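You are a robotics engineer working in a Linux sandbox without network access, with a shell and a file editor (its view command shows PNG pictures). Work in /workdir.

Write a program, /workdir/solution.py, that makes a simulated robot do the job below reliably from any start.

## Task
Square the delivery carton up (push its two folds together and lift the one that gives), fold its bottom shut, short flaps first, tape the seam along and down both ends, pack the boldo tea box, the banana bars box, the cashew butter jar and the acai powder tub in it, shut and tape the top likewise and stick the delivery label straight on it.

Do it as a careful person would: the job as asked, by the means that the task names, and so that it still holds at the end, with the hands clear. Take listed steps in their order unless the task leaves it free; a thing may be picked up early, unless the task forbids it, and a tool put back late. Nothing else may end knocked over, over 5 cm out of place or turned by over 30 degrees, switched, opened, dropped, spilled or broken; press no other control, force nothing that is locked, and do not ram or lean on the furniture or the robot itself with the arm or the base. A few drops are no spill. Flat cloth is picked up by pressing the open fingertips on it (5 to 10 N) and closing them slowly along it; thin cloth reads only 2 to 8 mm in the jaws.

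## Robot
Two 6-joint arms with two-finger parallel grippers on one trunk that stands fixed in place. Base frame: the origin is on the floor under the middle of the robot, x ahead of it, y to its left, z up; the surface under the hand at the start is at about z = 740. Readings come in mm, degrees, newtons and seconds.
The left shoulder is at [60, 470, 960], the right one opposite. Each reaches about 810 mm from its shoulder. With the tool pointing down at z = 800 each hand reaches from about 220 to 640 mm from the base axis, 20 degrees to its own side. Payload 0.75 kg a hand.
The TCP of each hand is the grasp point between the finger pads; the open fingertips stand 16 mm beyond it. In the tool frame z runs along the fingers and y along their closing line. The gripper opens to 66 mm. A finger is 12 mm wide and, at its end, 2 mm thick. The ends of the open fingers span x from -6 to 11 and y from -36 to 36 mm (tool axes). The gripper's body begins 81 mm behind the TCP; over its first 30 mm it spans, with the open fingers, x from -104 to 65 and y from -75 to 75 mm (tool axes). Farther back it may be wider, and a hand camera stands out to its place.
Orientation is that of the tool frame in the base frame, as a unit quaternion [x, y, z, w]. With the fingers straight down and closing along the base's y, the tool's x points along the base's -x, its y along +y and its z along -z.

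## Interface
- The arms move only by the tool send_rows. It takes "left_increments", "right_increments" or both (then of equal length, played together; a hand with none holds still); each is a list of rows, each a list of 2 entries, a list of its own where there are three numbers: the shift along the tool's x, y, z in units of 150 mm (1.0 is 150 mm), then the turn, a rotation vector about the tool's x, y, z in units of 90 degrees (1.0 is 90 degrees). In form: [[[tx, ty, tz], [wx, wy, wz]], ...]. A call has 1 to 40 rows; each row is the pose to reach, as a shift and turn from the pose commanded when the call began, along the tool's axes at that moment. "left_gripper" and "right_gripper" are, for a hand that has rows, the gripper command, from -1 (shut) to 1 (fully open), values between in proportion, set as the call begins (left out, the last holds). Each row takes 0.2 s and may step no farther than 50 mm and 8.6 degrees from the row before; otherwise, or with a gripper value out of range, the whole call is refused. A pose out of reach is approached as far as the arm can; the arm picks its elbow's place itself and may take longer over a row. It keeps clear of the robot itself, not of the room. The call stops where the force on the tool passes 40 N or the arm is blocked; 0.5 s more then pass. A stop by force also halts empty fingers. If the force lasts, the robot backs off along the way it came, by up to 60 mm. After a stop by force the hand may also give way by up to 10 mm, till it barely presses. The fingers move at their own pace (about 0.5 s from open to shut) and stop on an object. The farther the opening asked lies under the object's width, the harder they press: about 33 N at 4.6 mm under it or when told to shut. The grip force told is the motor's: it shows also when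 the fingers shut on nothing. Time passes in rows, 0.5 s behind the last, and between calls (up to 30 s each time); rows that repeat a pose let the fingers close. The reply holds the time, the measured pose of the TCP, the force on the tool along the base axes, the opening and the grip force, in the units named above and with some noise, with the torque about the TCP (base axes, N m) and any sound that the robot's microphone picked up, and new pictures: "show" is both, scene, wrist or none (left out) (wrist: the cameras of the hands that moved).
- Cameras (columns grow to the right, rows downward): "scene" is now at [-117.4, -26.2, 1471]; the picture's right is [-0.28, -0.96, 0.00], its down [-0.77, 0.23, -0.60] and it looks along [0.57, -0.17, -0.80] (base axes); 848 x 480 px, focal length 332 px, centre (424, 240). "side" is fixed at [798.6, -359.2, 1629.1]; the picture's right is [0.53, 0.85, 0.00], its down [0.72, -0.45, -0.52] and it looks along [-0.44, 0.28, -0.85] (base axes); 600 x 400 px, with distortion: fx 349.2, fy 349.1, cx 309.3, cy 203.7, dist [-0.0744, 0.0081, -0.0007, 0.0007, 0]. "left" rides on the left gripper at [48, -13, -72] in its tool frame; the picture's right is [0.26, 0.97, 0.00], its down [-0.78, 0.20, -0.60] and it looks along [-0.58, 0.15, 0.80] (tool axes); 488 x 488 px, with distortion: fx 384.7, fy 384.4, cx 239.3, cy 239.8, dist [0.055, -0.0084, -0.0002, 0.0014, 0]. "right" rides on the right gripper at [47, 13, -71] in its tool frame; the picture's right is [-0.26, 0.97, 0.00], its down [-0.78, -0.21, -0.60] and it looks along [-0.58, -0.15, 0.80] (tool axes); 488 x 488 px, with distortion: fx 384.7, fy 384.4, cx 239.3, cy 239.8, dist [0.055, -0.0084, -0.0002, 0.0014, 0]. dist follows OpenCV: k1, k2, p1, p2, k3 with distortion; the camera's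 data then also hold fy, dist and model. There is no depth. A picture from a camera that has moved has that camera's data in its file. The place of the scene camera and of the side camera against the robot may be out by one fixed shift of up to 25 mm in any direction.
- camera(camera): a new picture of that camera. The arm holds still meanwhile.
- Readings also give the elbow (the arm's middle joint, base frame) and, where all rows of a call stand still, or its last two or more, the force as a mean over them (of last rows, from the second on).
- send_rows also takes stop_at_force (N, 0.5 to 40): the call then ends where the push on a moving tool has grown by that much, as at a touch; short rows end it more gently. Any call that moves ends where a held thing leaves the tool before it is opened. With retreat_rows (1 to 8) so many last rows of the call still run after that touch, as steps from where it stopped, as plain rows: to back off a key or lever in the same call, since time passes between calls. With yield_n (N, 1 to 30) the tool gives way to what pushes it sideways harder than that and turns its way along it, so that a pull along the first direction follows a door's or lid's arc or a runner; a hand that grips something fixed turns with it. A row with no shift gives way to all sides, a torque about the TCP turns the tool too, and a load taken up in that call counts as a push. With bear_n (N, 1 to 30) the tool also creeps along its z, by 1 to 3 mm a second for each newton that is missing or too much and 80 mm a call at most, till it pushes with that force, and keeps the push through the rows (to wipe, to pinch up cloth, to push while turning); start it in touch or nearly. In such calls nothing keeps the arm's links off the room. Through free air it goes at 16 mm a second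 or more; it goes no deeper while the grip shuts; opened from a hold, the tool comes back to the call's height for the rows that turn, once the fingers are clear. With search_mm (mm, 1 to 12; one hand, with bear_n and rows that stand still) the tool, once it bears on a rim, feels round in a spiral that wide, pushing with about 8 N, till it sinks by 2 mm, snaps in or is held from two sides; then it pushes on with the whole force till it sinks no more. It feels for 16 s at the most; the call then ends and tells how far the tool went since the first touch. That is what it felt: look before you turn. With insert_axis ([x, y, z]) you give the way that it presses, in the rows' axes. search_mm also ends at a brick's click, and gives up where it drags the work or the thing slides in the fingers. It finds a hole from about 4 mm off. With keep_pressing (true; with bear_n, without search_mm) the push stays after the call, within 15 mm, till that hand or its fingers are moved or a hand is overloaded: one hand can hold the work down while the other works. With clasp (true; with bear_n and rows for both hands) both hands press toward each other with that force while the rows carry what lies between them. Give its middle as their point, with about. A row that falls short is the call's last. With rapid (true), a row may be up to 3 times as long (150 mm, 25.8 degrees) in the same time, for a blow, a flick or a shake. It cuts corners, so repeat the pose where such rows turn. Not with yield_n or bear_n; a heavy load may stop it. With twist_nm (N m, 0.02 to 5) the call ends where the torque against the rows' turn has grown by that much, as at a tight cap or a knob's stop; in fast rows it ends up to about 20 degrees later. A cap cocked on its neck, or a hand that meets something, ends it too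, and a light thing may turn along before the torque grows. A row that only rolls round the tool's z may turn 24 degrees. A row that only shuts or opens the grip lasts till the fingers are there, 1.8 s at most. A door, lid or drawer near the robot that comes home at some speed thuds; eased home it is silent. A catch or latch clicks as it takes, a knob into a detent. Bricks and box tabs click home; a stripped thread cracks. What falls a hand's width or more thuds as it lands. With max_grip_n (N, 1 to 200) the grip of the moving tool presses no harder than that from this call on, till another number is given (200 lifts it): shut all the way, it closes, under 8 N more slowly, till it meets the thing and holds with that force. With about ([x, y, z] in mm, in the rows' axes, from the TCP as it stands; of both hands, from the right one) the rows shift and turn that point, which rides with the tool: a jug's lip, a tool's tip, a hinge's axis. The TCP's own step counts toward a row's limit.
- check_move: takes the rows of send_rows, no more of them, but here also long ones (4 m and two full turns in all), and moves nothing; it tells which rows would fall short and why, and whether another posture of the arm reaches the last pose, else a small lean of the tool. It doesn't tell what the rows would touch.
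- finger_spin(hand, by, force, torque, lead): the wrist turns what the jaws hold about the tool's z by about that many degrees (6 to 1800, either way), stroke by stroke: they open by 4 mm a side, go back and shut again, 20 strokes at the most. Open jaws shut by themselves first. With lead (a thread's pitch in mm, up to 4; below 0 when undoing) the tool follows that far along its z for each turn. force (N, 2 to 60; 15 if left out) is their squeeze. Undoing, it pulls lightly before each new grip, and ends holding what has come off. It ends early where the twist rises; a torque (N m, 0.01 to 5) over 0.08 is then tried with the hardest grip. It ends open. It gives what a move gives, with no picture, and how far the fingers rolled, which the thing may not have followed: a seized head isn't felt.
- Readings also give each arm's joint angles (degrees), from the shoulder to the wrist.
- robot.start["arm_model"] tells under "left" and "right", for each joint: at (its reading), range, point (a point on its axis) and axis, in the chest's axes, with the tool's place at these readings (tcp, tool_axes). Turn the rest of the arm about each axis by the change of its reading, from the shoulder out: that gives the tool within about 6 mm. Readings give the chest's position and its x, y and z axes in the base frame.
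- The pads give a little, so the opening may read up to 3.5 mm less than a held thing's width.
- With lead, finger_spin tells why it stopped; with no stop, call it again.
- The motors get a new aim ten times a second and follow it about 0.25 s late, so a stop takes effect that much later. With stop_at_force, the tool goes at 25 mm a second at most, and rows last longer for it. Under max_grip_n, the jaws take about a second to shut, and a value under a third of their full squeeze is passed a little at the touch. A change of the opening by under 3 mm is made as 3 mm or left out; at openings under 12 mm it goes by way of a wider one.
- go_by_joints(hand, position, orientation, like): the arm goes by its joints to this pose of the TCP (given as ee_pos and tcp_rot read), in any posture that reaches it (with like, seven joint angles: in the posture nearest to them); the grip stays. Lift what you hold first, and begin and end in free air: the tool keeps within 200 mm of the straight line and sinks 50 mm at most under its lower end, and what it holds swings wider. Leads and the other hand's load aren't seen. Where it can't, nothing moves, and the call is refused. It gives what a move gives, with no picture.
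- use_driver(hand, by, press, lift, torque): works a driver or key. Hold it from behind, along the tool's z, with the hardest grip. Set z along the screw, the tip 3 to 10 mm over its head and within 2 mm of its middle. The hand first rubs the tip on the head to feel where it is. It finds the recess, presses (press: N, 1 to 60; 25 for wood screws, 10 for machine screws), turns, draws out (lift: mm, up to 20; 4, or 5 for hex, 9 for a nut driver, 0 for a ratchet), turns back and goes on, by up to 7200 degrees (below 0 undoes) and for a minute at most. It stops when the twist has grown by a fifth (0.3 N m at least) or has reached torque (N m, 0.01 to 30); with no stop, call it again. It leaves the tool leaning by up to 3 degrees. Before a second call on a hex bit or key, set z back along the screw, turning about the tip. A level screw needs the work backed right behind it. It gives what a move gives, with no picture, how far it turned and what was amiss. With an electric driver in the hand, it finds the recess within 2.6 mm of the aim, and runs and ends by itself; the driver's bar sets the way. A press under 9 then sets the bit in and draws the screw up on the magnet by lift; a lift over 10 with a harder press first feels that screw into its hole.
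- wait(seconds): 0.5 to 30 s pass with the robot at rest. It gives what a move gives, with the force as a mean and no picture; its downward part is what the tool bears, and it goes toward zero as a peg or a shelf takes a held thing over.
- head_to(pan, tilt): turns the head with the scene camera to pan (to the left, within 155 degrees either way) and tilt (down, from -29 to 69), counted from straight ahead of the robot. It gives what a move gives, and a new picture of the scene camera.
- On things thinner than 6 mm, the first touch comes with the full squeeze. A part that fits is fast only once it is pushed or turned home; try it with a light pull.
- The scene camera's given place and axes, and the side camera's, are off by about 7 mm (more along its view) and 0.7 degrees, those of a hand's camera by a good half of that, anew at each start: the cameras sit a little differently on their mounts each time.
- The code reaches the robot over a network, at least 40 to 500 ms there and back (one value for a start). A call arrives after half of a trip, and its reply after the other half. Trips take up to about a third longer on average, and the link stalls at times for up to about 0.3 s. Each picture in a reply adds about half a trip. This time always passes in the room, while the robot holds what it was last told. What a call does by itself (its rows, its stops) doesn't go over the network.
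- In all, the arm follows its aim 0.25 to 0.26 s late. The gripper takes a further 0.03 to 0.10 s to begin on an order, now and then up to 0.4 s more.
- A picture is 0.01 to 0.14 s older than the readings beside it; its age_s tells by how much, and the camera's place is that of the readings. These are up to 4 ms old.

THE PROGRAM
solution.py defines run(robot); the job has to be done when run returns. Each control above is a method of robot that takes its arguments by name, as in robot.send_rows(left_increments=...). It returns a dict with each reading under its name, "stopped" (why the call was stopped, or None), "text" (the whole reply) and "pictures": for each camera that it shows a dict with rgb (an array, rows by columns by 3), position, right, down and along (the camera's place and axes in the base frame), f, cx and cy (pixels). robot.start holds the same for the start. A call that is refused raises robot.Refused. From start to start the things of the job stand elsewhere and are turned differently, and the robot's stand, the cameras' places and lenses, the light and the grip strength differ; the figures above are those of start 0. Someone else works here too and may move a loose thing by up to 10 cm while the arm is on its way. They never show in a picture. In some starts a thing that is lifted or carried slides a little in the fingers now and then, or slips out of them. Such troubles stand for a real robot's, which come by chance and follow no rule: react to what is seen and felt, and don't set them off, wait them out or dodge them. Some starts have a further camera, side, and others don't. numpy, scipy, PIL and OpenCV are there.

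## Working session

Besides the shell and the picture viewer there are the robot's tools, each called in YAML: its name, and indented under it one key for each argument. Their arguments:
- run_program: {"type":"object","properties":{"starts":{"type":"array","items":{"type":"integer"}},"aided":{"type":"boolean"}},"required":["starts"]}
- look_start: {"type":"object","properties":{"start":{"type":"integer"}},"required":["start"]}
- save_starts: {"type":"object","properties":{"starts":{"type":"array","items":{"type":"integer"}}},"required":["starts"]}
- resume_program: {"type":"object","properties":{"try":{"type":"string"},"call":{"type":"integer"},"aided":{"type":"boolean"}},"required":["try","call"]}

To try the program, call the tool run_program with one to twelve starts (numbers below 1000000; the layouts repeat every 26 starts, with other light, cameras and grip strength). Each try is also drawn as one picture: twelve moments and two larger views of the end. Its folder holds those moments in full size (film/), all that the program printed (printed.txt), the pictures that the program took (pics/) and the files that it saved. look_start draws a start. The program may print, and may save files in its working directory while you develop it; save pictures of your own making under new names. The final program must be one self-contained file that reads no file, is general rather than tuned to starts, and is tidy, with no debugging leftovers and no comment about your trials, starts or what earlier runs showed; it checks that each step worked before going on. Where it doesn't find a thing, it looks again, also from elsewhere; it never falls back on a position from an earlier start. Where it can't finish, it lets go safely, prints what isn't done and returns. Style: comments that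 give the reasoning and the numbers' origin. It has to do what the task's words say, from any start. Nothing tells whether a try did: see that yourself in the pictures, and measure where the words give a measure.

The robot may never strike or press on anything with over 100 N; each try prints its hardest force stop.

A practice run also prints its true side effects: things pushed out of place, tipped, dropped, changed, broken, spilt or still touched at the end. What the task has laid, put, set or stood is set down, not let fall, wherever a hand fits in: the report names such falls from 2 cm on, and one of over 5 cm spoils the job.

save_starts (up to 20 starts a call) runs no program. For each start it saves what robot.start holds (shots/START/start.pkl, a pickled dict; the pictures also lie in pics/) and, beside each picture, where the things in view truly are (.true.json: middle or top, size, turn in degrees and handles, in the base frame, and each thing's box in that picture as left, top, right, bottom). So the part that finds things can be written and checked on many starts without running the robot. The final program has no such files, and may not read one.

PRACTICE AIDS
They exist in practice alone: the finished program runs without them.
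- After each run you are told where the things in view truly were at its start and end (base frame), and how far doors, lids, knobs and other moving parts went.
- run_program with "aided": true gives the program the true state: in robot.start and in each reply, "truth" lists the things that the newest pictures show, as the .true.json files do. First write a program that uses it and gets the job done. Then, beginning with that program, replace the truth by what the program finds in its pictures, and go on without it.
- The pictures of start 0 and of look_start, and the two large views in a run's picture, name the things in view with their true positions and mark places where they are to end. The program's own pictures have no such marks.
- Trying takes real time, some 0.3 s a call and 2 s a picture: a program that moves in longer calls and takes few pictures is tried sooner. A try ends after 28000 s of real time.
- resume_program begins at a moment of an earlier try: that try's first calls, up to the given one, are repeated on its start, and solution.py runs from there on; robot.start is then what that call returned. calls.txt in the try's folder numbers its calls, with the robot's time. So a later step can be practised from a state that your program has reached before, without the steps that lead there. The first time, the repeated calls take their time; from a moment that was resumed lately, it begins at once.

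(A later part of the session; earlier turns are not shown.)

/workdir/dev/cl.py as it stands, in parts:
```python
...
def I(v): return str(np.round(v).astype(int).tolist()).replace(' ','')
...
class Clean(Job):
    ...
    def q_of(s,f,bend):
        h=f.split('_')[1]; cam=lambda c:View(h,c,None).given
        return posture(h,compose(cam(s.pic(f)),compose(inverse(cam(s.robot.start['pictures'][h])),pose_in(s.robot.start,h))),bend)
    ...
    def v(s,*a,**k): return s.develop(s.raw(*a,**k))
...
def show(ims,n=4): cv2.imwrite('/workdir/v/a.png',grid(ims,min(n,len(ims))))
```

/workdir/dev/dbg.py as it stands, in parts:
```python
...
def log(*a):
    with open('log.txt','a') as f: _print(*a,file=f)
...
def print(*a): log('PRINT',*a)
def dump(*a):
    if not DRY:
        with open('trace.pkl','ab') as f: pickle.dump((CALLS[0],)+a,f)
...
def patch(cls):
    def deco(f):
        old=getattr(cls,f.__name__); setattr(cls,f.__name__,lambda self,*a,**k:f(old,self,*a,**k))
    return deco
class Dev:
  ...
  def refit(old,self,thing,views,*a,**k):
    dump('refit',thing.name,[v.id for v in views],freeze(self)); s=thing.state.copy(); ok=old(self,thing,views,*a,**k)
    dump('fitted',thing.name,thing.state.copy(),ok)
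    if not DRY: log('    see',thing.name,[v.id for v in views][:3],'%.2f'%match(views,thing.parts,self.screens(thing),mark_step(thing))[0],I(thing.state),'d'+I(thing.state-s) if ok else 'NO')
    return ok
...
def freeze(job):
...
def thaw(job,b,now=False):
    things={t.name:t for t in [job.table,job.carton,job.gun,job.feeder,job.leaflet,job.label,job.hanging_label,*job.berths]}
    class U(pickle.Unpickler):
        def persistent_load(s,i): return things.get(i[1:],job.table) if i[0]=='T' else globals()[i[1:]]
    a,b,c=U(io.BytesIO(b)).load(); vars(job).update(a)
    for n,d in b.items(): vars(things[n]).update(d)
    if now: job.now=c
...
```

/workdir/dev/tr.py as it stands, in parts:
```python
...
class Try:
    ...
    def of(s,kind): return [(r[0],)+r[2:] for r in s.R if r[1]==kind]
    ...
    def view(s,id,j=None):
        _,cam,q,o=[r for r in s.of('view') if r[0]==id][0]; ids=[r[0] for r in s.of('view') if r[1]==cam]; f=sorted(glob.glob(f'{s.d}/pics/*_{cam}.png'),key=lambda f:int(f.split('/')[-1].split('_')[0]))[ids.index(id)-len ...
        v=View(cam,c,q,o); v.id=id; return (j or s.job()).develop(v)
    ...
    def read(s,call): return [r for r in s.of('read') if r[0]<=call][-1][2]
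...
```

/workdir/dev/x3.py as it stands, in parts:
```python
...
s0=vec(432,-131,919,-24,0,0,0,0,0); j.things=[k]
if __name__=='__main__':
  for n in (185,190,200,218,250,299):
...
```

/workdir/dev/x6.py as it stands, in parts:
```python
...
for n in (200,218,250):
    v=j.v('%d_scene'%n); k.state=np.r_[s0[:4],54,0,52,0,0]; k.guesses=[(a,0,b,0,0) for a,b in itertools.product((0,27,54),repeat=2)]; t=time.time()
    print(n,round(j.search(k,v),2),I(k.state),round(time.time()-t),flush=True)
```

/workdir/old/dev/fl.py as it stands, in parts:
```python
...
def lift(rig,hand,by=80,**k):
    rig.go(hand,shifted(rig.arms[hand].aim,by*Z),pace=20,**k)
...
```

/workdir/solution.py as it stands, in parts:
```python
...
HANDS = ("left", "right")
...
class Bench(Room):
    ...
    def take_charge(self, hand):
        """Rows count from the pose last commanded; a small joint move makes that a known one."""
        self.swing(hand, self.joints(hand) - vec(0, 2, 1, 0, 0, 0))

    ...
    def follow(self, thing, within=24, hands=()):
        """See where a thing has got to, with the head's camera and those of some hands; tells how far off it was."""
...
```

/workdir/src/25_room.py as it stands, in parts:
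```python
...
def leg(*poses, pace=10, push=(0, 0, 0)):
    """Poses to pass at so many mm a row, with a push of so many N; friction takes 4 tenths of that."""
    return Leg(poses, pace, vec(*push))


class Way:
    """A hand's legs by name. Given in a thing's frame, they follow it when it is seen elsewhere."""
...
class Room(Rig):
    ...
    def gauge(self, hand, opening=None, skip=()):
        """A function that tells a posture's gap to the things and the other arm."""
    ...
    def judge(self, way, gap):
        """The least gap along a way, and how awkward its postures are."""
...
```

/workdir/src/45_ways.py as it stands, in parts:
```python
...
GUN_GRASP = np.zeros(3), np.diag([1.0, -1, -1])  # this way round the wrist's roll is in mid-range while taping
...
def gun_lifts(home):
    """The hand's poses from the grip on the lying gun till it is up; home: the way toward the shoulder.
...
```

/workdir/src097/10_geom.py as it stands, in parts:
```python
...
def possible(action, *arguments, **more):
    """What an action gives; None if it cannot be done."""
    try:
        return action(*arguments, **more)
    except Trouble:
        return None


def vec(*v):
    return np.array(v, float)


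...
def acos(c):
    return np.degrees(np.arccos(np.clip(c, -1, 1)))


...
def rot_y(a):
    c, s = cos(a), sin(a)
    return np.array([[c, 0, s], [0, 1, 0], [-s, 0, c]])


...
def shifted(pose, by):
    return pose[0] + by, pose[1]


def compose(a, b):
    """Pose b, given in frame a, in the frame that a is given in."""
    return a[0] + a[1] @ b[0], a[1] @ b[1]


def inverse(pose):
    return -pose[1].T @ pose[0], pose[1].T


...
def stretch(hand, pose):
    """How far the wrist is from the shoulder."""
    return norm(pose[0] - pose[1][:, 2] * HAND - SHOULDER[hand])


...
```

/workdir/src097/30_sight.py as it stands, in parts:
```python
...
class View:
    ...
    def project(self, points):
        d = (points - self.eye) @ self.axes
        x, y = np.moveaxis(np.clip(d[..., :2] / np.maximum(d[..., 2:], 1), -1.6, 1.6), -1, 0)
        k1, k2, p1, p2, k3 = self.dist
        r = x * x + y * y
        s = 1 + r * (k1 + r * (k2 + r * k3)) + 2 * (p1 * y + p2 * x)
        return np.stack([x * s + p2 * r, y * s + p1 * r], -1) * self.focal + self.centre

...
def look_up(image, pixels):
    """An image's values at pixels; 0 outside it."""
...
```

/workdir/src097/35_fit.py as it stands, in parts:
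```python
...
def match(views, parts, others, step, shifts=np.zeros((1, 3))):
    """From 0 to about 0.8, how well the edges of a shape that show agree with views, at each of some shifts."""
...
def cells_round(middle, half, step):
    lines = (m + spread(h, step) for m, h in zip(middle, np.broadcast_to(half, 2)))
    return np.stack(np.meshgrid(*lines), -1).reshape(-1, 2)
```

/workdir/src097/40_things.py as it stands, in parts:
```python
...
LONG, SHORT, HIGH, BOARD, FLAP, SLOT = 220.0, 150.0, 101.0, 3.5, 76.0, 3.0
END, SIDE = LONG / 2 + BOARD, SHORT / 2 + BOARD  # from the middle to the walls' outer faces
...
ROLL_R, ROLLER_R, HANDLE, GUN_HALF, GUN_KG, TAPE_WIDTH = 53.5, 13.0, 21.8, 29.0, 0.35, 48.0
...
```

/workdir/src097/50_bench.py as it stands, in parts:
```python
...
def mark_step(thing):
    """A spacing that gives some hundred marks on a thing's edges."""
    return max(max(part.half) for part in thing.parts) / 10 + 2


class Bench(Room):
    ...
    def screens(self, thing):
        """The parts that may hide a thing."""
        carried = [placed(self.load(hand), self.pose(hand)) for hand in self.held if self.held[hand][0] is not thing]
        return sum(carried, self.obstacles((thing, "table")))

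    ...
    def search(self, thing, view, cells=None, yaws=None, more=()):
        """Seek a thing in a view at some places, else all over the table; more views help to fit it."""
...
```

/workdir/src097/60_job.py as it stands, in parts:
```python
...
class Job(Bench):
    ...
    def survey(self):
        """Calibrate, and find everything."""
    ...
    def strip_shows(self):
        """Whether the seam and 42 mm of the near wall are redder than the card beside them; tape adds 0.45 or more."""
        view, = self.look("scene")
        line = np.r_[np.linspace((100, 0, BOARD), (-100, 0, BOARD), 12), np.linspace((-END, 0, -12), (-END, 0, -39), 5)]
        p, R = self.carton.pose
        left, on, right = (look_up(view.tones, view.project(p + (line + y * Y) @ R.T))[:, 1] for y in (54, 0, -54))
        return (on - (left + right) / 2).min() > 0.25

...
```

```bash
cd /workdir/dev && cat > x14.py <<'E'
from cl import *
import io
exec(open('/workdir/dev/dbg.py').read().split('def freeze')[1].split('def trace_back')[0].join(['import io\ndef freeze','']))
j=Clean('098',132); thaw(j,open('/tmp/j132.pkl','rb').read())
c=j.carton; c.shape, c.yaws, c.loose, c.guesses = standing_carton, (-100, 80), (5, 5, 5, 5, 0), (); c.state=vec(431,-148,j.top+BOARD+HIGH,-29,90,90,90,90,90); j.things.append(c)
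print(j.refit(c,[j.v('626_scene')]),c.state)
for fs in (['627_scene'],['631_scene','632_right']):
    V=[j.v(f,right=j.q_of('632_right',1)) if len(fs)>1 else j.v(f) for f in fs]; print(j.refit(j.gun,V),j.gun.state,len(list(j.gun_lifts())))
shifts=cells_round((0, 0), 21, 2) @ np.eye(2, 3); sc=match([j.v('636_right')],j.gun.parts,j.screens(j.gun),mark_step(j.gun),shifts); print('centre',shifts[sc.argmax()],sc.max())
L=list(j.gun_lifts()); 
for l in L[:30]: print([round(stretch('right',compose(j.gun.pose,p))) for p in l],round(acos(abs(l[-1][1][2,2]))))
j.things.remove(j.gun); j.arms['right'].load=GUN_KG; j.now=dict(j.now,right_opening=22)
for sl,sw in((0,0),(5,0),(12,0),(20,0),(-5,0),(-12,0),(0,7)):
    j.held['right']=j.gun,compose(inverse(GUN_GRASP),(sl*X,rot_y(sw)))
    ways = [dict(over=leg(lift[-1]), down=leg(*lift[-2::-1], pace=14), up=leg(shifted(lift[0], 75 * Z), pace=25)) for lift in L]
    g=j.gauge('right',45,('table',)); print(sl,sw,[round(max(-99,j.judge(Way('right',w,j.gun,45,1),g)[0])) for w in ways[:20]])
E
timeout 500 python3 x14.py
```

```text
0.5856021647961498 [ 428.1 -147.2  840.2  -28.    90.    89.8   90.    88.6   90. ]
1.040044781894839 [ 633.1 -445.2  763.4   23.8    0. ] 10
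0.958513977747691 [ 633.2 -445.2  763.4   23.8    0. ] 10
centre [0. 0. 0.] 0.44546991407236164
[574, 414, 445, 484, 525, 543, 542] 64
[574, 414, 445, 484, 525, 525, 496] 64
[574, 414, 440, 474, 512, 533, 541] 72
[574, 414, 451, 494, 538, 538, 510] 64
[574, 414, 440, 474, 512, 529, 527] 64
[574, 414, 440, 474, 512, 512, 482] 64
[574, 414, 434, 463, 498, 517, 524] 72
[574, 454, 473, 502, 535, 534, 503] 64
[574, 414, 434, 463, 498, 513, 512] 64
[574, 414, 434, 463, 498, 498, 467] 64
0 0 [31, 32, 32, 32, 32, 32, 32, 32, 32, 32]
5 0 [31, 32, 32, 32, 32, 32, 32, 32, 32, 32]
12 0 [31, 32, 32, 32, 32, 32, 32, 32, 32, 32]
20 0 [31, 32, 32, 32, 32, 32, 32, 32, 32, 32]
-5 0 [31, 32, 32, 32, 32, 32, 32, 32, 32, 32]
-12 0 [31, 32, 32, 32, 32, 32, 32, 32, 32, 32]
0 7 [31, 32, 32, 32, 32, 32, 32, 32, 32, 32]
```

```bash
cd /workdir && grep -n "STRETCH\|ASKEW =" src/*.py
```

```text
src/10_geom.py:193:STRETCH = 583.0  # shoulder to wrist at most; nearer the straight arm's 606, friction reads as 40 N
src/10_geom.py:227:    if not 100 < far < STRETCH:
src/25_room.py:188:                if all(stretch(hand, pose) < STRETCH - 6 and posture(hand, pose, bend) is not None
src/45_ways.py:228:ASKEW = 0, 5, -5, 10, -10                        # where the roll's range ends; the handle turns straight in the jaws
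```

View /workdir/runs/098_start138/film.png

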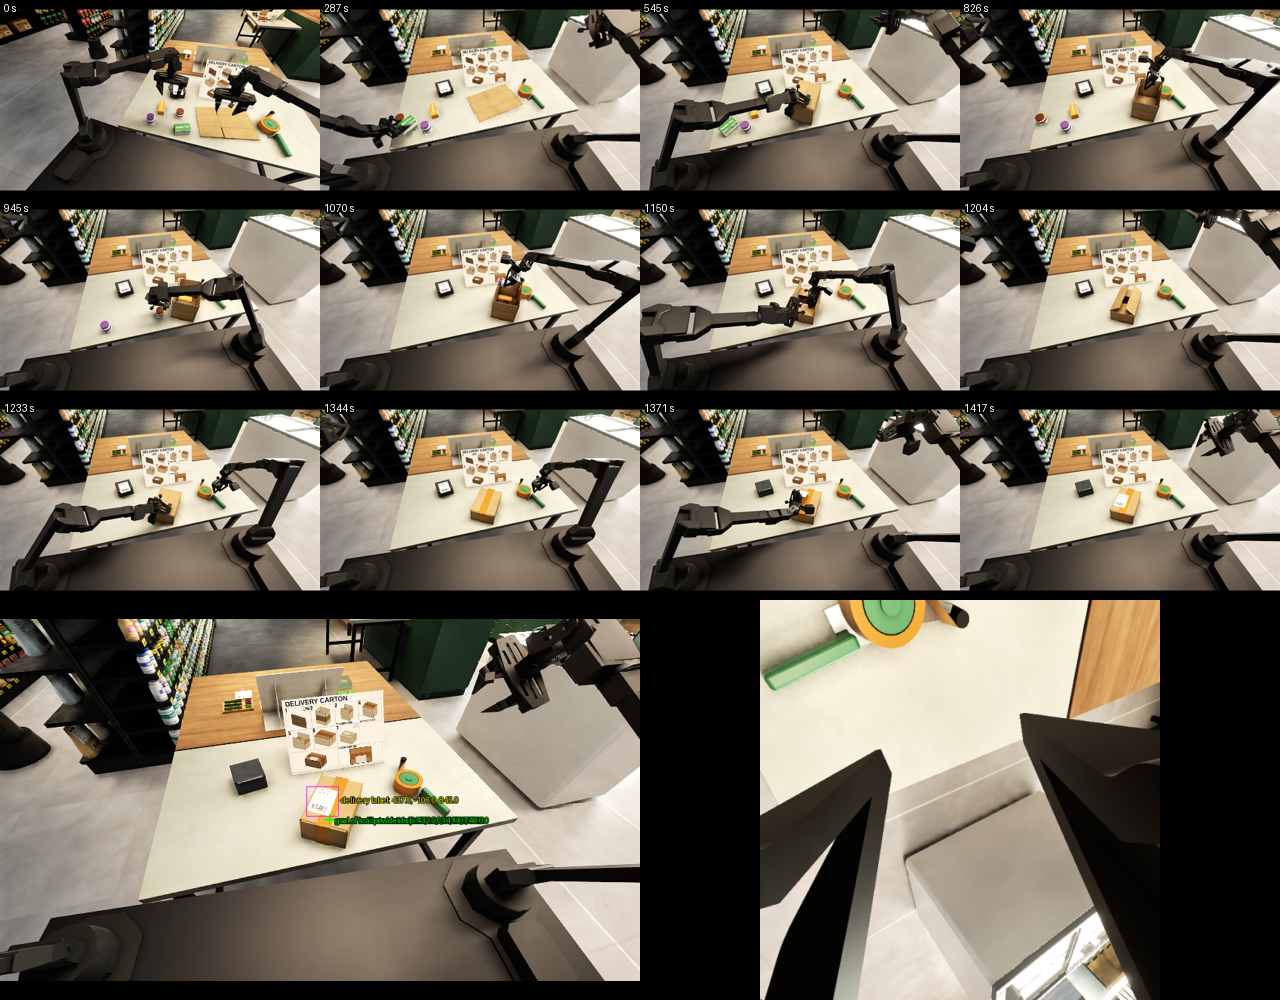

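View /workdir/runs/098_start136/film.png

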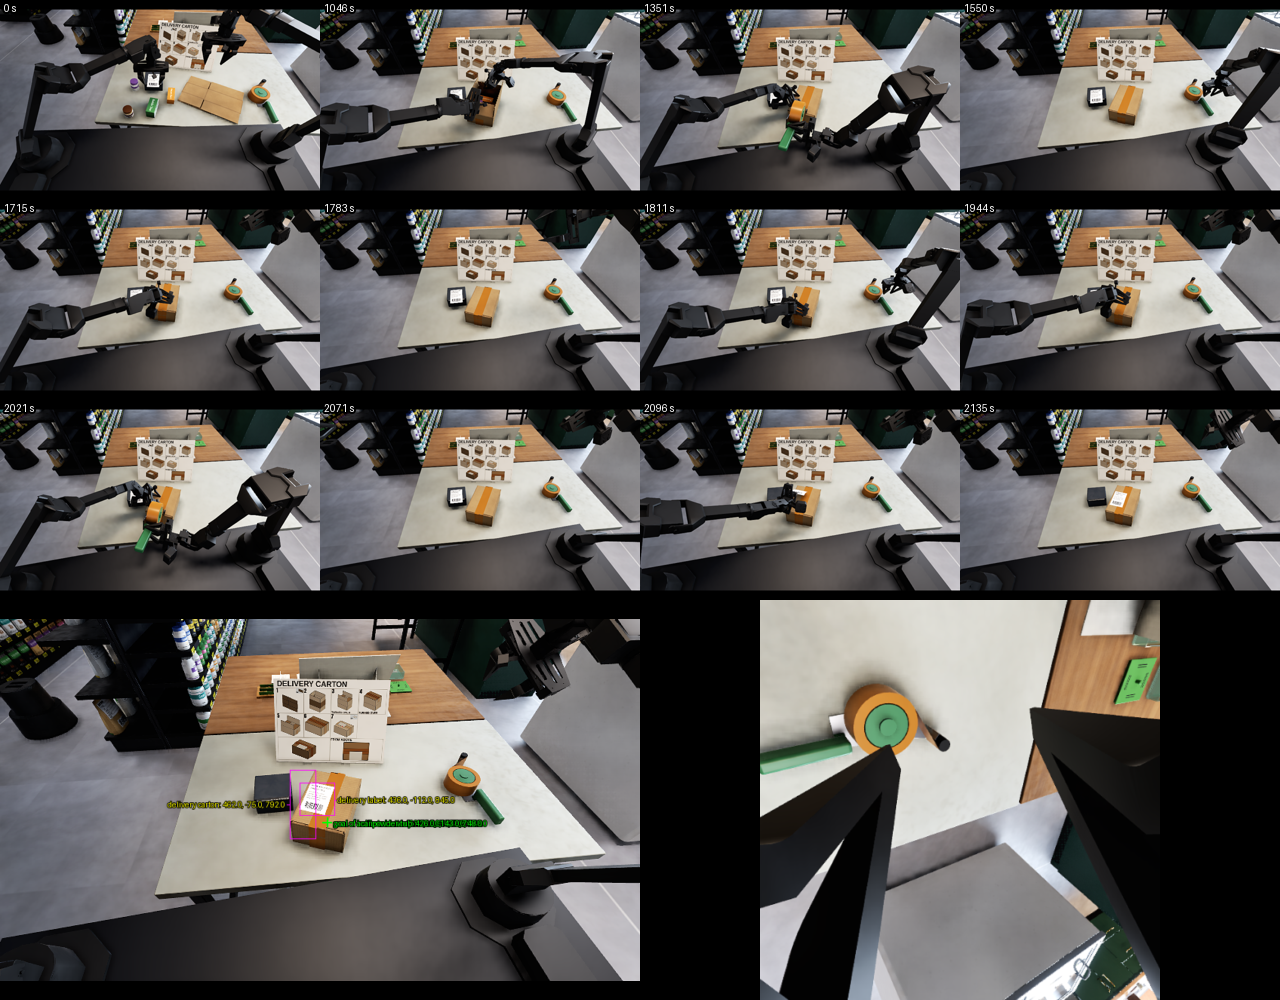

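```bash
cd /workdir/dev && cat tw.py; sed -n 268,345p ../src/45_ways.py; ls ../runs/098_start136/pics | grep png | sort -n | tail -95 | sed 's/.png//' | tr '\n' ' '
```

```text
"""tw.py run.. : the near wall and the top, rectified, after each taping"""
from tr import *
import re
ims=[]
for d in sorted(sum((glob.glob(f'/workdir/runs/{r}*') for r in sys.argv[1:]),[])):
    L=open(d+'/log.txt').read(); T=None
    for m in re.finditer(r'cut0 R.*?up R.*?see carton \[(\d+)\]',L,re.S):
        T=T or Try(d); c=int(m[1]); j=T.job(c); j.carton.state=[r for r in T.of('fitted') if r[0]==c and r[1]=='carton'][-1][2]; v=T.view(c,j); p,R=j.carton.pose
        s,y=np.meshgrid(np.arange(-235,80,1.0),np.arange(60,-60,-1.0),indexing='ij')
        P=p+np.stack([-END-np.minimum(s,0),y,BOARD-np.maximum(s,0)],-1)@R.T; uv=np.float32(v.project(P))
        a=cv2.remap(np.ascontiguousarray(v.rgb[:,:,::-1]),uv,None,cv2.INTER_CUBIC); a[235:]=np.clip(a[235:]*1.7,0,255)
        for k in(235,255,275,295): a[k,:12]=255
        cv2.putText(a,d.split('/')[-1].replace('_start',':')+' %d'%c,(2,12),0,.42,(255,0,0),1); ims.append(a)
        if os.environ.get('V'):
            t=cv2.remap(v.tones,uv,None,cv2.INTER_LINEAR)[...,1]; print(d[-11:],c,I(100*(t[:,48:72].mean(1)-np.r_[t[:,:18].T,t[:,-18:].T].mean(0))[[20,120,220,*range(245,310,5)]]))
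show(ims,13)
        def at(tilt, up=0, back=short):
            tail = nose + rot_y(tilt) @ (GUN_TAIL - nose) + vec(-back, 0, up)
            return compose((state[:3], rot_z(state[3] + yaw)), tip_at(tail, rot_y(180 - 0.4 * tilt)))
        yield dict(over=leg(at(90, 30)), down=leg(*map(at, range(90, -1, -10)), at(0, 0, 0), pace=12),
                   up=leg(at(0, 70, 0), pace=25))


def tape_legs(grip, height, squeeze, firmer=0, pried=0):
    """Up the far wall, along the seam toward the robot and down the near wall, 45 mm on each.

    grip: the gun's pose in the hand; height: of the seam; squeeze: the jaws' N; firmer: N more on the
    walls; pried: degrees by which the handle has turned in the jaws. The tape sticks from about 4 N on.
    The roller passes the two edges in the air, or it would catch; the tape bridges 35 mm. The arm's
    first joint trails by some 4 mm at either end, so the line is aimed that much across the seam.
    """
    def pressing(along_n, up_n, *places, pace=6):
        force, poses = vec(along_n, 0, up_n), []
        for along, up, handle in places:
            axes = rot_y(handle) @ rot_x(90)
            torque = (np.cross(axes @ ROLLER, force) + np.cross(axes @ GUN_MIDDLE, 9.81 * GUN_KG * Z))[1] / 1000
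            # The wrist gives 7.5 degrees a N m. Past what the squeeze holds, the jaws are pried and give 26 more.
            prying = max(pried * (abs(along_n) > 4), min(10, 26 * (abs(torque) - 0.0195 * squeeze)))
            twist = 7.5 * torque + np.sign(torque) * min(prying, 14)
            roller = vec(along, -along / 32, BOARD + up)
            poses.append(compose((roller - axes @ ROLLER, rot_y(twist) @ axes), inverse(grip)))
        return leg(*poses, pace=pace, push=force / 0.6)

    def low(along, up):
        """A flat handle gives the wall little lever, but the hand's rail has to stay above the robot's stand."""
        return along, up, max(10, 15 + 0.35 * (837 - height - min(up, -12)))

    def cut(handle, up=-48):
        blade = (rot_y(handle) @ rot_x(90) @ (BLADE - ROLLER))[0]
        return pressing(min(5, 190 / handle), 0, (-END - max(ROLLER_R, blade), up, handle), pace=12)
    r, wall, far, near = ROLLER_R, END + ROLLER_R, -5.3 - firmer, 5.5 + firmer
    return dict(
        over=pressing(0, 0, (wall + 15, 30, 94)), behind=pressing(0, 0, (wall + 12, -46, 94), pace=25),
        stick=pressing(far, 0, (wall, -48, 94), (wall, -36, 94), pace=4), climb=pressing(far, 1, (wall, -10, 94)),
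        ease=pressing(-1, 0, (wall, -10, 94)), mount=pressing(0, 1, (wall - 3, 19, 94), (96, 21, 95)),
        begin=pressing(-1, -8, (96, r, 95), (50, r, 97)), run=pressing(-1, -8, (-65, r, 90), pace=12),
        edge=pressing(-1, -7, (-97, r, 88)),
        dip=pressing(0, -2, *np.linspace((-97, r, 88), low(-97, r), 8), pace=25),
        dismount=pressing(0, 0, low(-END, 18), low(-wall - 3, 16), low(-wall - 9, 4), low(-wall - 6, -4)),
        touch=pressing(3, 0, low(-wall, -11), pace=4), lean=pressing(near, 0, low(-wall, -14), pace=4),
        upper=pressing(near, -1, low(-wall, -30), pace=4), lower=pressing(near, -1, low(-wall, -45), pace=4),
        cut0=cut(36), cut1=cut(48), cut2=cut(58), cut3=cut(66), cut4=cut(66, -62),
        away=pressing(0, 0, (-END - 50, -50, 62), (-END - 50, 60, 62), pace=20))


def turn_over_path(carton, goal, sense):
    """Poses of the middle while the carton turns half round the base's y, to end at a goal (place, yaw)."""
    start, end = carton.state[:3] - Z * HIGH / 2, goal[:3] - Z * HIGH / 2
    top = end[2] + 160  # the flaps' corners lie 190 mm from the middle
    turning = [(t, top) for t in np.linspace(0.1, 1, 7)]
    steps = [(0, start[2]), (0, start[2] + 25), *turning, (1, end[2] + 25), (1, end[2])]
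    return [(t, (np.r_[(start + (end - start) * t)[:2], z],
                 rot_y(180 * t * sense) @ rot_z(carton.state[3] * (1 - t) - goal[3] * t))) for t, z in steps]


def clasp_ways(path, hand):
    """Each hand, wide open, takes an upright edge between its fingertips; the two edges lie diagonally opposite."""
    slants = 0, -12, 12, -24, 24
    lasts, dips = (slants, (15,)) if path[-1][0] else ((0,), (20, 35, 48))
    for first, last, dip, flip in options(slants, lasts, dips, (0, 180)):
        def at(t, pose, off=0):
            line = rot_z(45 + first + (last - first) * t) @ X
            R = turn(line * (dip - 35 * t)) @ tool(np.cross(line, Z), line) @ rot_z(flip)
            notch = tip_at(vec(-END, SIDE, -12) + line * (1, -1, 0) * WIDE / 2 - off * R[:, 2], R)
            return compose((pose[0], pose[1] @ rot_z(0 if hand == "left" else 180)), notch)
        yield dict(over=leg(at(*path[0], 45)), meet=leg(at(*path[0])), turn=leg(*(at(*step) for step in path)),
                   away=leg(at(*path[-1]), at(*path[-1], 45)))


def bearing(hand, p):
    """The yaw of the way from a hand's shoulder to a place; leaning that way, the hand reaches farthest."""
    return atan2(*(p[:2] - SHOULDER[hand][:2])[::-1])


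629_left 635_scene 636_scene 638_scene 639_right 643_right 653_scene 667_scene 672_scene 694_scene 695_scene 698_scene 699_scene 705_scene 706_left 710_scene 711_scene 715_scene 716_right 720_right 730_scene 744_scene 749_scene 771_scene 772_scene 775_scene 776_scene 782_scene 783_left 789_scene 790_scene 794_scene 795_right 799_right 807_scene 821_scene 826_scene 848_scene 849_scene 852_scene 853_scene 859_scene 860_left 866_scene 867_scene 869_scene 870_right 873_right 883_scene 897_scene 902_scene 922_scene 928_scene 929_left 935_scene 936_scene 940_scene 941_right 945_right 953_scene 958_scene 968_scene 974_scene 975_left 981_scene 982_scene 984_scene 985_right 989_right 998_scene 1012_scene 1017_scene 1039_scene 1042_scene 1048_scene 1049_left 1054_scene 1055_scene 1057_scene 1058_right 1062_right 1070_scene 1083_scene 1088_scene 1109_scene 1110_scene 1112_scene 1113_scene 1119_scene 1120_left 1130_scene 1131_left 1135_scene 1155_scene 1156_scene 
```

```bash
cd /workdir && awk '$2>1080 {d=$2-p; printf "%s%s%.1f ", ($4=="camera"?"\n"$1" C ":""), ($4=="go_by_joints"?"J":$4=="wait"?"W":""), d} {p=$2}' runs/098_start136/calls.txt | awk 'NF>4' | cut -c1-150; ls runs/098_start138/pics | grep png | sort -n | tail -52 | sed 's/.png//' | tr '\n' ' '
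```

```text
581 C 0.1 4.9 1.1 2.0 1.5 1.2 W4.6 1.9 4.6 
591 C 0.3 5.2 0.9 1.0 
596 C 0.3 1.6 0.9 0.9 1.0 2.1 
606 C 0.2 1.3 0.9 0.8 
610 C 0.1 1.0 0.8 1.5 2.0 3.8 10.7 1.0 J1.2 3.0 
620 C 0.2 1.6 0.9 0.8 2.1 1.6 1.2 2.7 2.5 1.5 5.3 3.0 2.1 3.6 
634 C 0.2 3.3 J1.3 3.2 1.5 
639 C 0.1 2.9 1.3 0.8 1.2 1.3 1.2 1.3 1.3 1.0 1.0 2.5 1.3 4.6 6.0 J1.2 6.9 0.8 1.0 3.9 1.2 1.5 
662 C 0.5 W2.2 3.2 
666 C 7.6 3.4 J1.2 3.0 0.9 0.8 
673 C 0.2 1.6 1.0 2.2 
678 C 0.3 8.5 0.8 0.9 
683 C 0.2 1.4 0.8 0.9 
687 C 0.1 0.9 0.8 0.9 1.4 2.0 3.9 7.1 J1.2 5.9 
697 C 0.1 1.7 0.8 0.9 2.0 1.7 1.2 2.6 2.5 1.4 5.4 3.0 2.1 3.8 
711 C 0.1 3.4 J1.2 3.2 1.5 
716 C 0.1 3.0 1.2 0.9 1.2 1.2 1.3 1.4 1.3 1.0 1.1 2.2 1.2 4.6 6.8 J1.2 6.6 0.9 0.8 3.9 1.2 1.4 
739 C 0.5 W2.2 3.2 
743 C 8.0 3.2 J1.2 2.8 0.9 1.0 
750 C 0.2 1.5 1.1 0.9 1.0 2.1 
757 C 0.4 8.6 0.8 0.8 
762 C 0.2 1.4 0.8 0.9 
766 C 0.1 0.9 1.5 2.0 3.9 7.1 J1.2 8.1 
774 C 0.1 1.7 0.8 0.8 2.1 1.6 1.3 2.6 2.4 1.5 5.3 3.1 2.0 3.7 
788 C 0.1 4.4 J1.2 2.5 1.4 
793 C 0.2 2.9 1.2 1.0 1.2 1.2 1.3 1.4 1.4 1.1 1.0 2.4 1.2 4.7 6.9 J1.2 8.1 0.8 0.8 3.9 1.2 1.5 
816 C 0.5 W2.2 3.2 
820 C 7.7 2.3 J1.3 4.0 0.9 0.8 
827 C 0.3 1.5 0.9 0.8 1.1 2.0 
837 C 0.2 1.4 0.9 
840 C 0.1 0.9 0.9 0.8 1.4 2.1 3.8 9.1 J1.2 4.2 
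850 C 0.2 1.6 0.9 0.9 2.0 1.8 1.3 2.6 2.4 1.6 5.3 3.1 2.0 3.7 
864 C 0.1 2.6 J1.2 3.8 1.5 
869 C 0.1 3.0 1.2 1.0 1.2 1.3 W2.1 1.8 J0.9 1.0 J0.9 9.3 J1.4 6.5 0.8 0.9 3.8 1.3 1.4 4.2 
889 C 0.2 10.9 J1.2 2.5 1.0 0.8 
896 C 0.3 1.5 0.9 0.8 1.1 2.0 
903 C 0.4 7.1 0.8 0.9 
908 C 0.3 1.2 0.8 0.9 
912 C 0.1 1.5 2.1 W2.1 2.1 1.6 1.9 5.1 
920 C 0.1 9.7 J1.2 2.0 3.6 
925 C 0.1 1.5 1.7 1.0 1.0 0.9 0.8 1.0 1.9 5.5 
935 C 0.2 4.1 J1.2 3.3 0.8 0.9 
942 C 0.2 1.6 0.8 0.9 1.0 2.1 
952 C 0.2 1.4 1.0 0.9 
956 C 0.2 0.9 0.8 1.4 2.1 3.8 8.1 J1.2 5.0 
965 C 0.2 1.6 0.9 0.8 2.0 1.7 1.2 2.6 2.5 1.4 5.1 3.1 2.0 3.7 
979 C 0.2 2.5 J1.2 4.0 1.4 
984 C 0.1 2.9 1.2 0.9 1.3 1.2 1.2 1.5 1.3 1.1 1.0 2.5 1.2 4.6 7.8 J1.2 6.9 0.8 0.8 3.9 1.2 1.6 
1006 C 0.2 W2.4 2.9 
1009 C 0.2 9.2 J1.3 3.8 0.9 0.8 
1016 C 0.2 1.6 0.8 1.0 2.1 
1025 C 0.2 1.5 0.8 0.8 
1029 C 0.1 1.0 1.4 2.0 4.3 5.7 J1.3 6.2 
1037 C 0.1 1.7 0.8 2.0 1.7 1.3 2.6 2.5 1.4 5.2 3.1 2.0 3.7 
1050 C 0.1 3.6 J1.2 3.2 1.4 
1055 C 0.1 2.9 1.3 0.8 1.3 1.2 1.2 1.5 1.2 1.1 1.0 2.3 1.2 4.6 7.6 J1.2 7.4 1.0 4.2 1.3 1.4 
1080 C 0.3 4.6 J1.2 2.1 0.8 0.8 
1087 C 0.2 1.0 0.8 0.9 1.2 1.5 2.6 1.5 0.9 0.8 
1098 C 0.3 1.6 0.8 0.8 
1102 C 0.2 3.7 4.6 2.0 1.9 2.6 1.1 4.9 1.4 1.1 1.4 1.0 1.5 1.0 1.4 1.1 1.4 1.2 1.2 3.3 
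496_right 500_right 506_scene 507_right 515_scene 521_scene 522_left 526_left 539_scene 543_scene 544_right 546_right 554_scene 559_scene 560_right 564_right 569_scene 570_right 580_scene 584_scene 591_scene 598_scene 599_left 600_right 608_scene 612_scene 618_scene 626_scene 633_scene 643_scene 644_scene 648_scene 649_left 655_scene 656_scene 660_scene 661_right 665_right 672_scene 686_scene 691_scene 709_scene 710_scene 712_scene 713_scene 718_scene 719_left 729_scene 730_left 734_scene 754_scene 755_scene 
```

```bash
cd /workdir/dev && cat > x15.py <<'E'
from cl import *
import io
exec(open('/workdir/dev/dbg.py').read().split('def freeze')[1].split('def trace_back')[0].join(['import io\ndef freeze','']))
def job(n,run='098'):
    j=Clean(run,n); f='/tmp/j%d.pkl'%n
    if os.path.exists(f): thaw(j,open(f,'rb').read())
    else: j.survey(); open(f,'wb').write(freeze(j))
    c=j.carton; j.things=[j.leaflet,j.gun,j.feeder,c]
    c.shape, c.yaws, c.loose, c.guesses = standing_carton, (-100, 80), (5, 5, 5, 5, 0), (); c.state=vec(431,-142,j.top+BOARD+HIGH,-28,90,90,90,90,90)
    return j
def strip(j,f):
    c=j.carton; v=j.v(f); j.look=lambda *a:[v]; c.state[4:]=90; ok=possible(j.follow,c,40); p,R=c.pose
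    s,y=np.meshgrid(np.arange(-235,80,1.0),np.arange(75,-75,-1.0),indexing='ij')
    P=p+np.stack([-END-np.minimum(s,0),y,BOARD-np.maximum(s,0)],-1)@R.T; uv=np.float32(v.project(P))
    a=cv2.remap(np.ascontiguousarray(v.rgb[:,:,::-1]),uv,None,cv2.INTER_CUBIC); a[235:]=np.clip(a[235:]*1.7,0,255)
    for k in(235,255,275,295): a[k,:12]=255
    cv2.putText(a,j.d.split('start')[1][:3]+' '+f[:-6],(2,12),0,.42,(255,0,0),1)
    line = np.r_[np.linspace((100, 0, BOARD), (-100, 0, BOARD), 12), np.linspace((-END, 0, -12), (-END, 0, -39), 5),np.linspace((-END, 0, -44), (-END, 0, -59), 4)]
    left, on, right = (look_up(v.tones, v.project(p + (line + y * Y) @ R.T))[:, 1] for y in (54, 0, -54))
    print(f,ok is not None,I(c.state),I(100*(on-(left+right)/2)),j.strip_shows()); return a
if __name__=='__main__':
    j=job(136); show([strip(j,'%d_scene'%k) for k in(695,699,772,849,922,1039,1110,1156)],8)
E
timeout 500 python3 x15.py
```

```text
695_scene True [430,-152,846,-27,90,90,90,89,90] [82,84,83,84,84,82,84,85,84,84,81,81,63,37,3,0,18,41,59,67,68] False
699_scene True [430,-152,846,-26,90,90,90,88,90] [86,84,81,84,83,82,83,84,84,84,81,83,54,15,5,1,14,34,65,68,67] False
772_scene True [431,-154,846,-27,90,91,90,88,90] [83,82,83,83,84,82,83,83,85,83,81,82,54,12,0,3,14,55,64,68,67] False
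849_scene True [433,-157,846,-27,90,90,90,90,90] [84,82,84,84,82,82,83,83,84,83,81,81,51,8,1,5,24,63,69,70,66] False
922_scene True [455,-153,846,-21,90,90,90,89,90] [87,82,82,83,84,84,83,83,84,85,83,82,62,64,67,53,42,48,58,65,65] True
1039_scene True [427,-139,846,-27,90,90,90,88,90] [86,83,84,85,85,84,84,86,85,82,81,82,55,60,62,53,33,37,48,60,61] True
1110_scene True [428,-140,846,-26,90,90,90,90,90] [83,83,85,85,84,85,85,84,86,84,80,84,61,60,57,41,40,58,62,64,65] True
1156_scene True [430,-141,846,-26,89,90,90,91,90] [84,83,83,-23,-28,-30,-29,-29,-29,3,78,81,60,61,62,45,37,50,59,64,63] False
```

View /workdir/v/a.png

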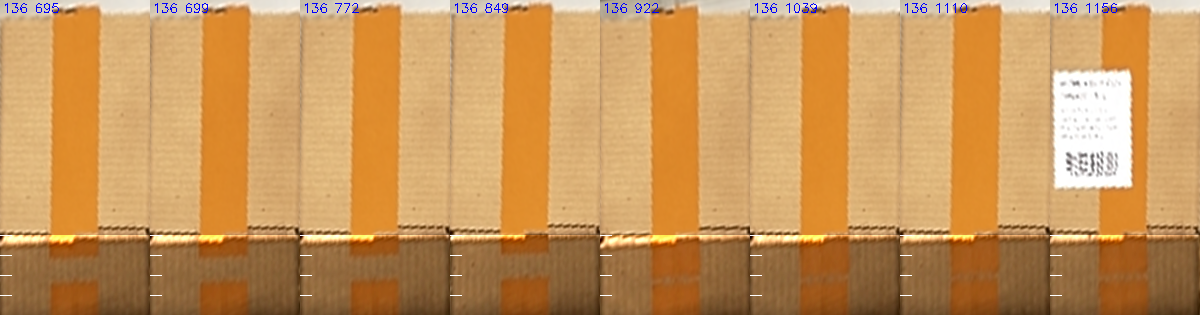

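```bash
cd /workdir; cd dev && cat > x16.py <<'E'
from tr import *
import re
O=[]
for d in sorted(sum([glob.glob('/workdir/runs/%s_start*'%r) for r in sys.argv[1:]],[])):
    L=open(d+'/log.txt').read(); T=None
    for m in re.finditer(r'#(\d+) t\d+ dismount R(.*?) away R.*?up R.*?see carton \[(\d+)\]',L,re.S):
        if 'EXC' in m[0]: print('EXC',d[-11:],m[1]); continue
        T=T or Try(d); c=int(m[3]); j=T.job(c); F=T.job(int(m[1])).now['right_gripper_force']; j.carton.state=[r for r in T.of('fitted') if r[0]==c and r[1]=='carton'][-1][2]; v=T.view(c,j); p,R=j.carton.pose
        z=np.arange(8,66,2); line=np.array([(-END,0,-k) for k in z])
        left, on, right = (look_up(v.tones, v.project(p + (line + y * Y) @ R.T))[:, 1] for y in (54, 0, -54)); bad=on-(left+right)/2<0.3
        s='';h=''
        for l in m[2].split('\n')[1:]:
            if l.startswith('  !'): h+=''.join(w[0].upper() for w in re.findall('rip|snap',l))
            elif (k:=re.search(r't\d+ (\w+) R m\[(-?\d+),(-?\d+),(-?\d+)\] F\[(-?\d+),.*o(\d+)',l)):
                n=int(l.split('#')[1].split()[0]); s+=' %s%s'%(k[1][:2]+k[1][3:4]*(k[1][0]=='c'),h.ljust(1,'-'))+('(%s,%s %.1f)'%(k[2],k[5],T.read(n)['right']['o']) if k[1][0]!='c' else ''); h=''
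        O.append((round(F),d[-3:],z[bad.argmax()] if bad.any() else 99,round(p[2]),s))
for o in sorted(O): print(*o)
E
timeout 560 python3 x16.py 085 087 088 090 097 > /tmp/x16.txt; awk '$1=="EXC" || $1<28 || $3<46' /tmp/x16.txt; for k in le up lo; do echo $k $(grep -c " ${k}R" /tmp/x16.txt) $(grep -c " ${k}-" /tmp/x16.txt); done; tail -4 /tmp/x16.txt
```

```text
19 t57 56 914  to-(-2,-4 22.0) leR(0,-7 23.2) upR(1,-7 23.2) loR(1,-4 23.2) cu0- cu1- cu2- cu3- cu4-
20 123 56 915  to-(8,-2 23.1) leR(0,-5 24.1) upR(-1,-7 24.1) lo-(0,-4 24.5) cu0- cu1- cu2- cu3- cu4-
20 123 58 915  to-(2,-4 22.4) le-(3,-6 23.5) upR(4,-5 23.8) loR(4,-1 24.1) cu0- cu1- cu2- cu3- cu4-
20 123 99 842  to-(9,-2 24.1) leR(-1,-6 25.5) upR(0,-9 27.2) loSR(-1,-9 27.5) cu0- cu1S
20 126 58 915  to-(2,-3 22.7) leR(2,-3 23.7) upR(0,-4 23.7) lo-(0,-5 23.7) cu0- cu1- cu2- cu3- cu4-
20 t43 56 920  toR(-5,-5 21.9) le-(-2,-7 23.0) upR(1,-6 23.2) lo-(1,-4 23.5) cu0- cu1S
20 t57 56 914  to-(-4,-6 22.0) leR(-1,-6 23.5) up-(-1,-6 23.5) loR(1,-4 23.8) cu0- cu1S
20 t57 99 842  to-(9,-2 24.6) leR(-1,-6 26.4) upR(-2,-8 27.5) loSR(-1,-8 27.5) cu0R cu1S
20 t62 99 843  to-(-2,-3 22.4) leR(0,-6 24.5) upR(3,-8 25.2) loSR(2,-8 25.5) cu0- cu1S
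21 126 99 842  to-(10,-1 23.8) leR(0,-7 25.1) upR(0,-8 25.9) loSR(-1,-8 26.9) cu0- cu1- cu2- cu3- cu4-
21 t43 99 847  to-(-3,-4 22.4) leR(0,-6 24.3) up-(2,-8 24.6) loRSR(2,-7 25.1) cu0- cu1S
21 t52 58 914  to-(-4,-7 21.8) leR(-2,-6 22.9) upR(0,-6 22.9) lo-(1,-3 22.9) cu0- cu1S
21 t62 60 915  to-(-3,-5 21.7) leR(-2,-6 23.1) upR(0,-5 23.1) lo-(0,-3 23.1) cu0- cu1S
22 128 56 919  toR(-2,-3 21.8) le-(-2,-6 22.6) upR(1,-5 22.6) loR(1,-3 22.6) cu0- cu1- cu2S
22 t17 99 849  to-(-1,-4 21.8) leR(-1,-7 22.9) upR(1,-7 22.9) loR(1,-7 23.7) cu0- cu1- cu2- cu3- cu4-
23 t17 58 921  to-(-3,-4 21.8) leR(-2,-7 22.2) upR(0,-7 21.8) loR(1,-5 21.8) cu0- cu1- cu2- cu3- cu4-
23 t25 56 914  to-(-1,-4 21.8) leR(-1,-6 22.3) upR(1,-4 22.2) loR(2,-2 22.2) cu0- cu1- cu2S
23 t25 99 841  toR(-2,-4 21.8) le-(-2,-6 23.2) upR(3,-8 23.6) loR(3,-8 24.0) cu0SR cu1S
25 t37 56 915  to-(3,-4 21.6) leR(2,-6 21.8) upR(5,-5 21.8) loR(4,-3 21.8) cu0- cu1- cu2S
26 122 56 918  to-(-2,-5 21.8) leR(-2,-5 21.8) upR(1,-6 21.8) loR(1,-5 21.8) cu0- cu1- cu2S
26 122 99 845  toR(0,-5 21.8) le-(-1,-7 22.7) upR(1,-8 22.4) loR(1,-8 23.1) cu0- cu1- cu2- cu3- cu4-
26 t37 99 842  toR(-1,-4 21.8) le-(-2,-6 22.8) upR(1,-9 22.6) loR(0,-8 23.4) cu0- cu1- cu2- cu3- cu4-
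27 t36 58 913  to-(-3,-5 21.6) leR(-3,-7 22.0) upR(-3,-7 22.0) loR(-2,-6 22.0) cu0- cu1S
27 t36 99 841  to-(-2,-4 21.6) leR(-3,-7 22.7) upR(0,-8 22.7) loR(0,-8 23.4) cu0SR cu1S
le 77 32
up 102 7
lo 94 11
33 t66 58 916  to-(-1,-5 21.6) leR(-1,-7 21.6) upR(0,-6 21.6) loR(0,-4 21.6) cu0- cu1- cu2S
33 t66 99 843  to-(-2,-5 21.6) leR(-4,-7 21.6) upR(-2,-8 21.6) loR(-5,-10 21.6) cu0- cu1- cu2S
33 t74 58 915  to-(-1,-4 21.8) leR(-2,-6 21.8) upR(0,-6 21.8) loR(0,-6 21.8) cu0- cu1- cu2S
34 t74 99 843  to-(-1,-5 21.8) leR(-2,-5 21.8) upR(0,-8 21.8) loR(-3,-9 21.8) cu0- cu1- cu2S
```

```bash
cd /workdir/dev && sed -n 588,593p ../runs/098_start136/calls.txt; cat t5.py; sed -n 212,230p ../src/45_ways.py; python3 - <<'E'
from x15 import *
j=job(136); j.loose_goods=[]; j.sprung=(88,52,88,52); j.carton.state[4:8]=j.sprung
for k in('d','files','k','bend'): vars(j).pop(k,None)
pickle.dump((11,591,freeze(j)),open('/tmp/ck136.pkl','wb')); print(vars(j).keys(),[a.zero for a in j.arms.values()])
E
cat > rt.py <<'E'
ONCE=True
class Rt:
  @patch(Job)
  def tape(old,job):
    for h in HANDS: job.arms[h].q=None; job.take_charge(h)
    job.follow(job.carton,40); old(job)
  @patch(Job)
  def check_gun(old,job):
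    global SNAP
    log('    squeeze',job.now['right_gripper_force']); SNAP=1; old(job)
  @patch(Job)
  def put_gun_back(old,job):
    global SNAP
    SNAP=0; old(job)
E
cd ..; UPTO=12 SNAP=0 LIMIT=900 EXTRA=dev/rt.py ./mk.sh /tmp/ck136.pkl
```

```text
588 1104.2 s send_rows
589 1108.8 s send_rows
590 1109.0 s camera
591 1109.3 s camera
592 1114.5 s send_rows
593 1115.4 s send_rows
"""t5.py try.. : the true roller against the true near wall"""
from tr import *
import re
for n in sys.argv[1:]:
    T=Try(n if '_' in n else int(n)); L=open(T.d+'/log.txt').read().split('\n'); out=[]; on=False; TR=dict(T.of('truth'))
    for l in L:
        m=re.match(r'  #(\d+) t\d+ (\w+) R',l)
        if 'heard' in l and on: out.append(''.join(w[0] for w in re.findall('rip|snap',l)).upper())
        if m and m[2]=='edge': on=True; out.append('\n%s:%s'%(n,m[1]))
        if m and m[2]=='away': on=False
        if m and on and re.match(os.environ.get('P','.*'),m[2]):
            c=int(m[1]); t=T.truth(c+(m[2] in('edge','dip'))*0); g=[v for k,v in TR[c].items() if 'gun' in k]
            if not g: out.append(m[2][:2]+'?'); continue
            g=g[0]; w=min((v for k,v in t.items() if re.search('(left|right) wall',k) and k in TR[c]),key=lambda v:v['centre'][0],default=None)
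            if w is None: out.append(m[2][:2]+'??'); continue
            a=unit(vec(*w['pivot'])-w['centre']); a*=np.sign(a[1]); nrm=np.cross(a,Z)
            d=vec(*g['centre'])-g['handles'][0]; f=rot_z(g['yaw'])@X; f*=np.sign(f@nrm)
            h=atan2(-d[2],d@f)+atan2(18,np.sqrt(d@d-18**2)); u=f*cos(h)-Z*sin(h); ww=f*sin(h)+Z*cos(h)
            r=g['centre']+140.5*u-49.5*ww-w['centre']
            out.append('%s(%.0f,%.0f,%.0f)h%.0f'%(m[2][:2]+m[2][3:]*(m[2][0]=='c'),r@nrm+13+1.75,r@a,r[2]-52.5,h)+(' y%.1f'%(wrap(g['yaw']-atan2(nrm[1],nrm[0]))) if m[2]=='touch' else ''))
    print(*out,end='')
    """Wide open, a fingertip on each long flap: pressed so hard, the table's friction bears the gun's push too."""
    for yaw, lean, along in options((15, 25, 5, 33), (52, 58, 45), (-25, -40)):
        yield dict(over=leg(on_top(along, 0, 75, yaw, lean)), near=leg(on_top(along, 0, 58, yaw, lean)),
                   press=leg(on_top(along, 0, 0, yaw, lean), push=-32 * Z),
                   away=leg(on_top(along, 0, 45, yaw, lean), pace=25))


def hold_down_ways():
    """Wide open, near the top's middle and out of the gun's way; an edge would buckle."""
    for across, along, yaw, lean in options((15, 28), (-10, 5, -25), (50, 40, 60, 70), (45, 52, 58, 64)):
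        yield dict(over=leg(on_top(along, across, 30, yaw, lean)),
                   press=leg(on_top(along, across, 0, yaw, lean), push=-28 * Z),
                   away=leg(on_top(along, across, 30, yaw, lean), pace=20))


GUN_GRASP = np.zeros(3), np.diag([1.0, -1, -1])  # this way round the wrist's roll is in mid-range while taping
ASKEW = 0, 5, -5, 10, -10                        # where the roll's range ends; the handle turns straight in the jaws


dict_keys(['robot', 'now', 'arms', 'heard', 'top', 'things', 'held', 'dice', 'errors', 'whites', 'hidden', 'table', 'carton', 'gun', 'gun_place', 'feeder', 'label', 'hanging_label', 'leaflet', 'berths', 'loose_goods', 'troubles', 'labelled', 'unbroken', 'sprung']) [array([-0.7, -0.2,  0.2,  0.1, -0.2,  0.1]), array([-1.3, -0.3, -0.2,  5.1, -1.7, -3.6])]
resume at calls [591]
```

resume_program:
  try: "098_start136"
  call: 591
  aided: true

```text
start 136: the program ran to its end; ended at 1113 s after 4 calls; force stops 0; side effects: none; picture: runs/100_start136/film.png
truly, at the start (base frame, mm): delivery carton middle [460.0, -285.0, 742.0], turned -119.0 degrees; boldo tea box middle [333.0, 29.0, 770.0], turned 166.0 degrees; delivery carton inside top [421.0, -263.0, 818.0], turned -119.0 degrees; banana bars box middle [427.0, -89.0, 761.0], turned 172.0 degrees; cashew butter jar middle [307.0, 166.0, 773.0], turned 167.0 degrees; acai powder tub middle [512.0, 145.0, 777.0], turned 1.0 degrees; delivery label middle [513.0, 19.0, 815.0], turned -93.0 degrees; label feeder middle [539.0, 18.0, 777.0], turned -93.0 degrees; delivery carton left bottom flap middle [403.0, -213.0, 748.0], turned to 0.0 degrees (shut 90.0, open 0.0); delivery carton front bottom flap middle [382.0, -242.0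, 742.0], turned to 0.0 degrees (shut 90.0, open 0.0); delivery carton back bottom flap middle [309.0, -372.0, 751.0], turned to 0.0 degrees (shut 90.0, open 0.0); delivery carton left wall middle [477.0, -254.0, 748.0], turned to 2.0 degrees (shut 90.0, open 0.0); delivery carton back wall middle [386.0, -416.0, 751.0], turned to 178.0 degrees (shut 90.0, open 0.0); delivery carton right bottom flap middle [295.0, -405.0, 744.0], turned to -0.0 degrees (shut 90.0, open 0.0); delivery carton right wall middle [369.0, -447.0, 744.0], turned to 2.0 degrees (shut 90.0, open 0.0); delivery carton left top flap middle [551.0, -296.0, 748.0], turned to 0.0 degrees (shut 90.0, open 0.0)
truly, at the end (base frame, mm): boldo tea box middle [367.0, -107.0, 777.0], turned 58.0 degrees; delivery carton inside top [422.0, -151.0, 748.0], turned -28.0 degrees; banana bars box middle [480.0, -166.0, 768.0], turned 63.0 degrees; cashew butter jar middle [403.0, -189.0, 776.0], turned 30.0 degrees; acai powder tub middle [438.0, -115.0, 781.0], turned 49.0 degrees; delivery label middle [513.0, 19.0, 815.0], turned -93.0 degrees
truly, parts that move: delivery carton left bottom flap turns from 90 (shut) to 0 (open) degrees: 0 at the start, 0 to 105.2 on the way, 89.7 at the end; delivery carton front bottom flap turns from 90 (shut) to 0 (open) degrees: 0 at the start, 0 to 90.3 on the way, 90 at the end; delivery carton back bottom flap turns from 90 (shut) to 0 (open) degrees: 0 at the start, -2.2 to 90.3 on the way, 90 at the end; delivery carton left wall turns from 90 (shut) to 0 (open) degrees: 2 at the start, 2 to 135 on the way, 87.5 at the end; delivery carton back wall turns from 90 (shut) to 0 (open) degrees: 178 at the start, 45 to 178 on the way, 92.5 at the end; delivery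 carton right bottom flap turns from 90 (shut) to 0 (open) degrees: -0 at the start, -1.2 to 100.6 on the way, 89.8 at the end; delivery carton right wall turns from 90 (shut) to 0 (open) degrees: 2 at the start, 2 to 135 on the way, 87.4 at the end; delivery carton left top flap turns from 90 (shut) to 0 (open) degrees: 0 at the start, 0 to 99.1 on the way, 88.7 at the end
```

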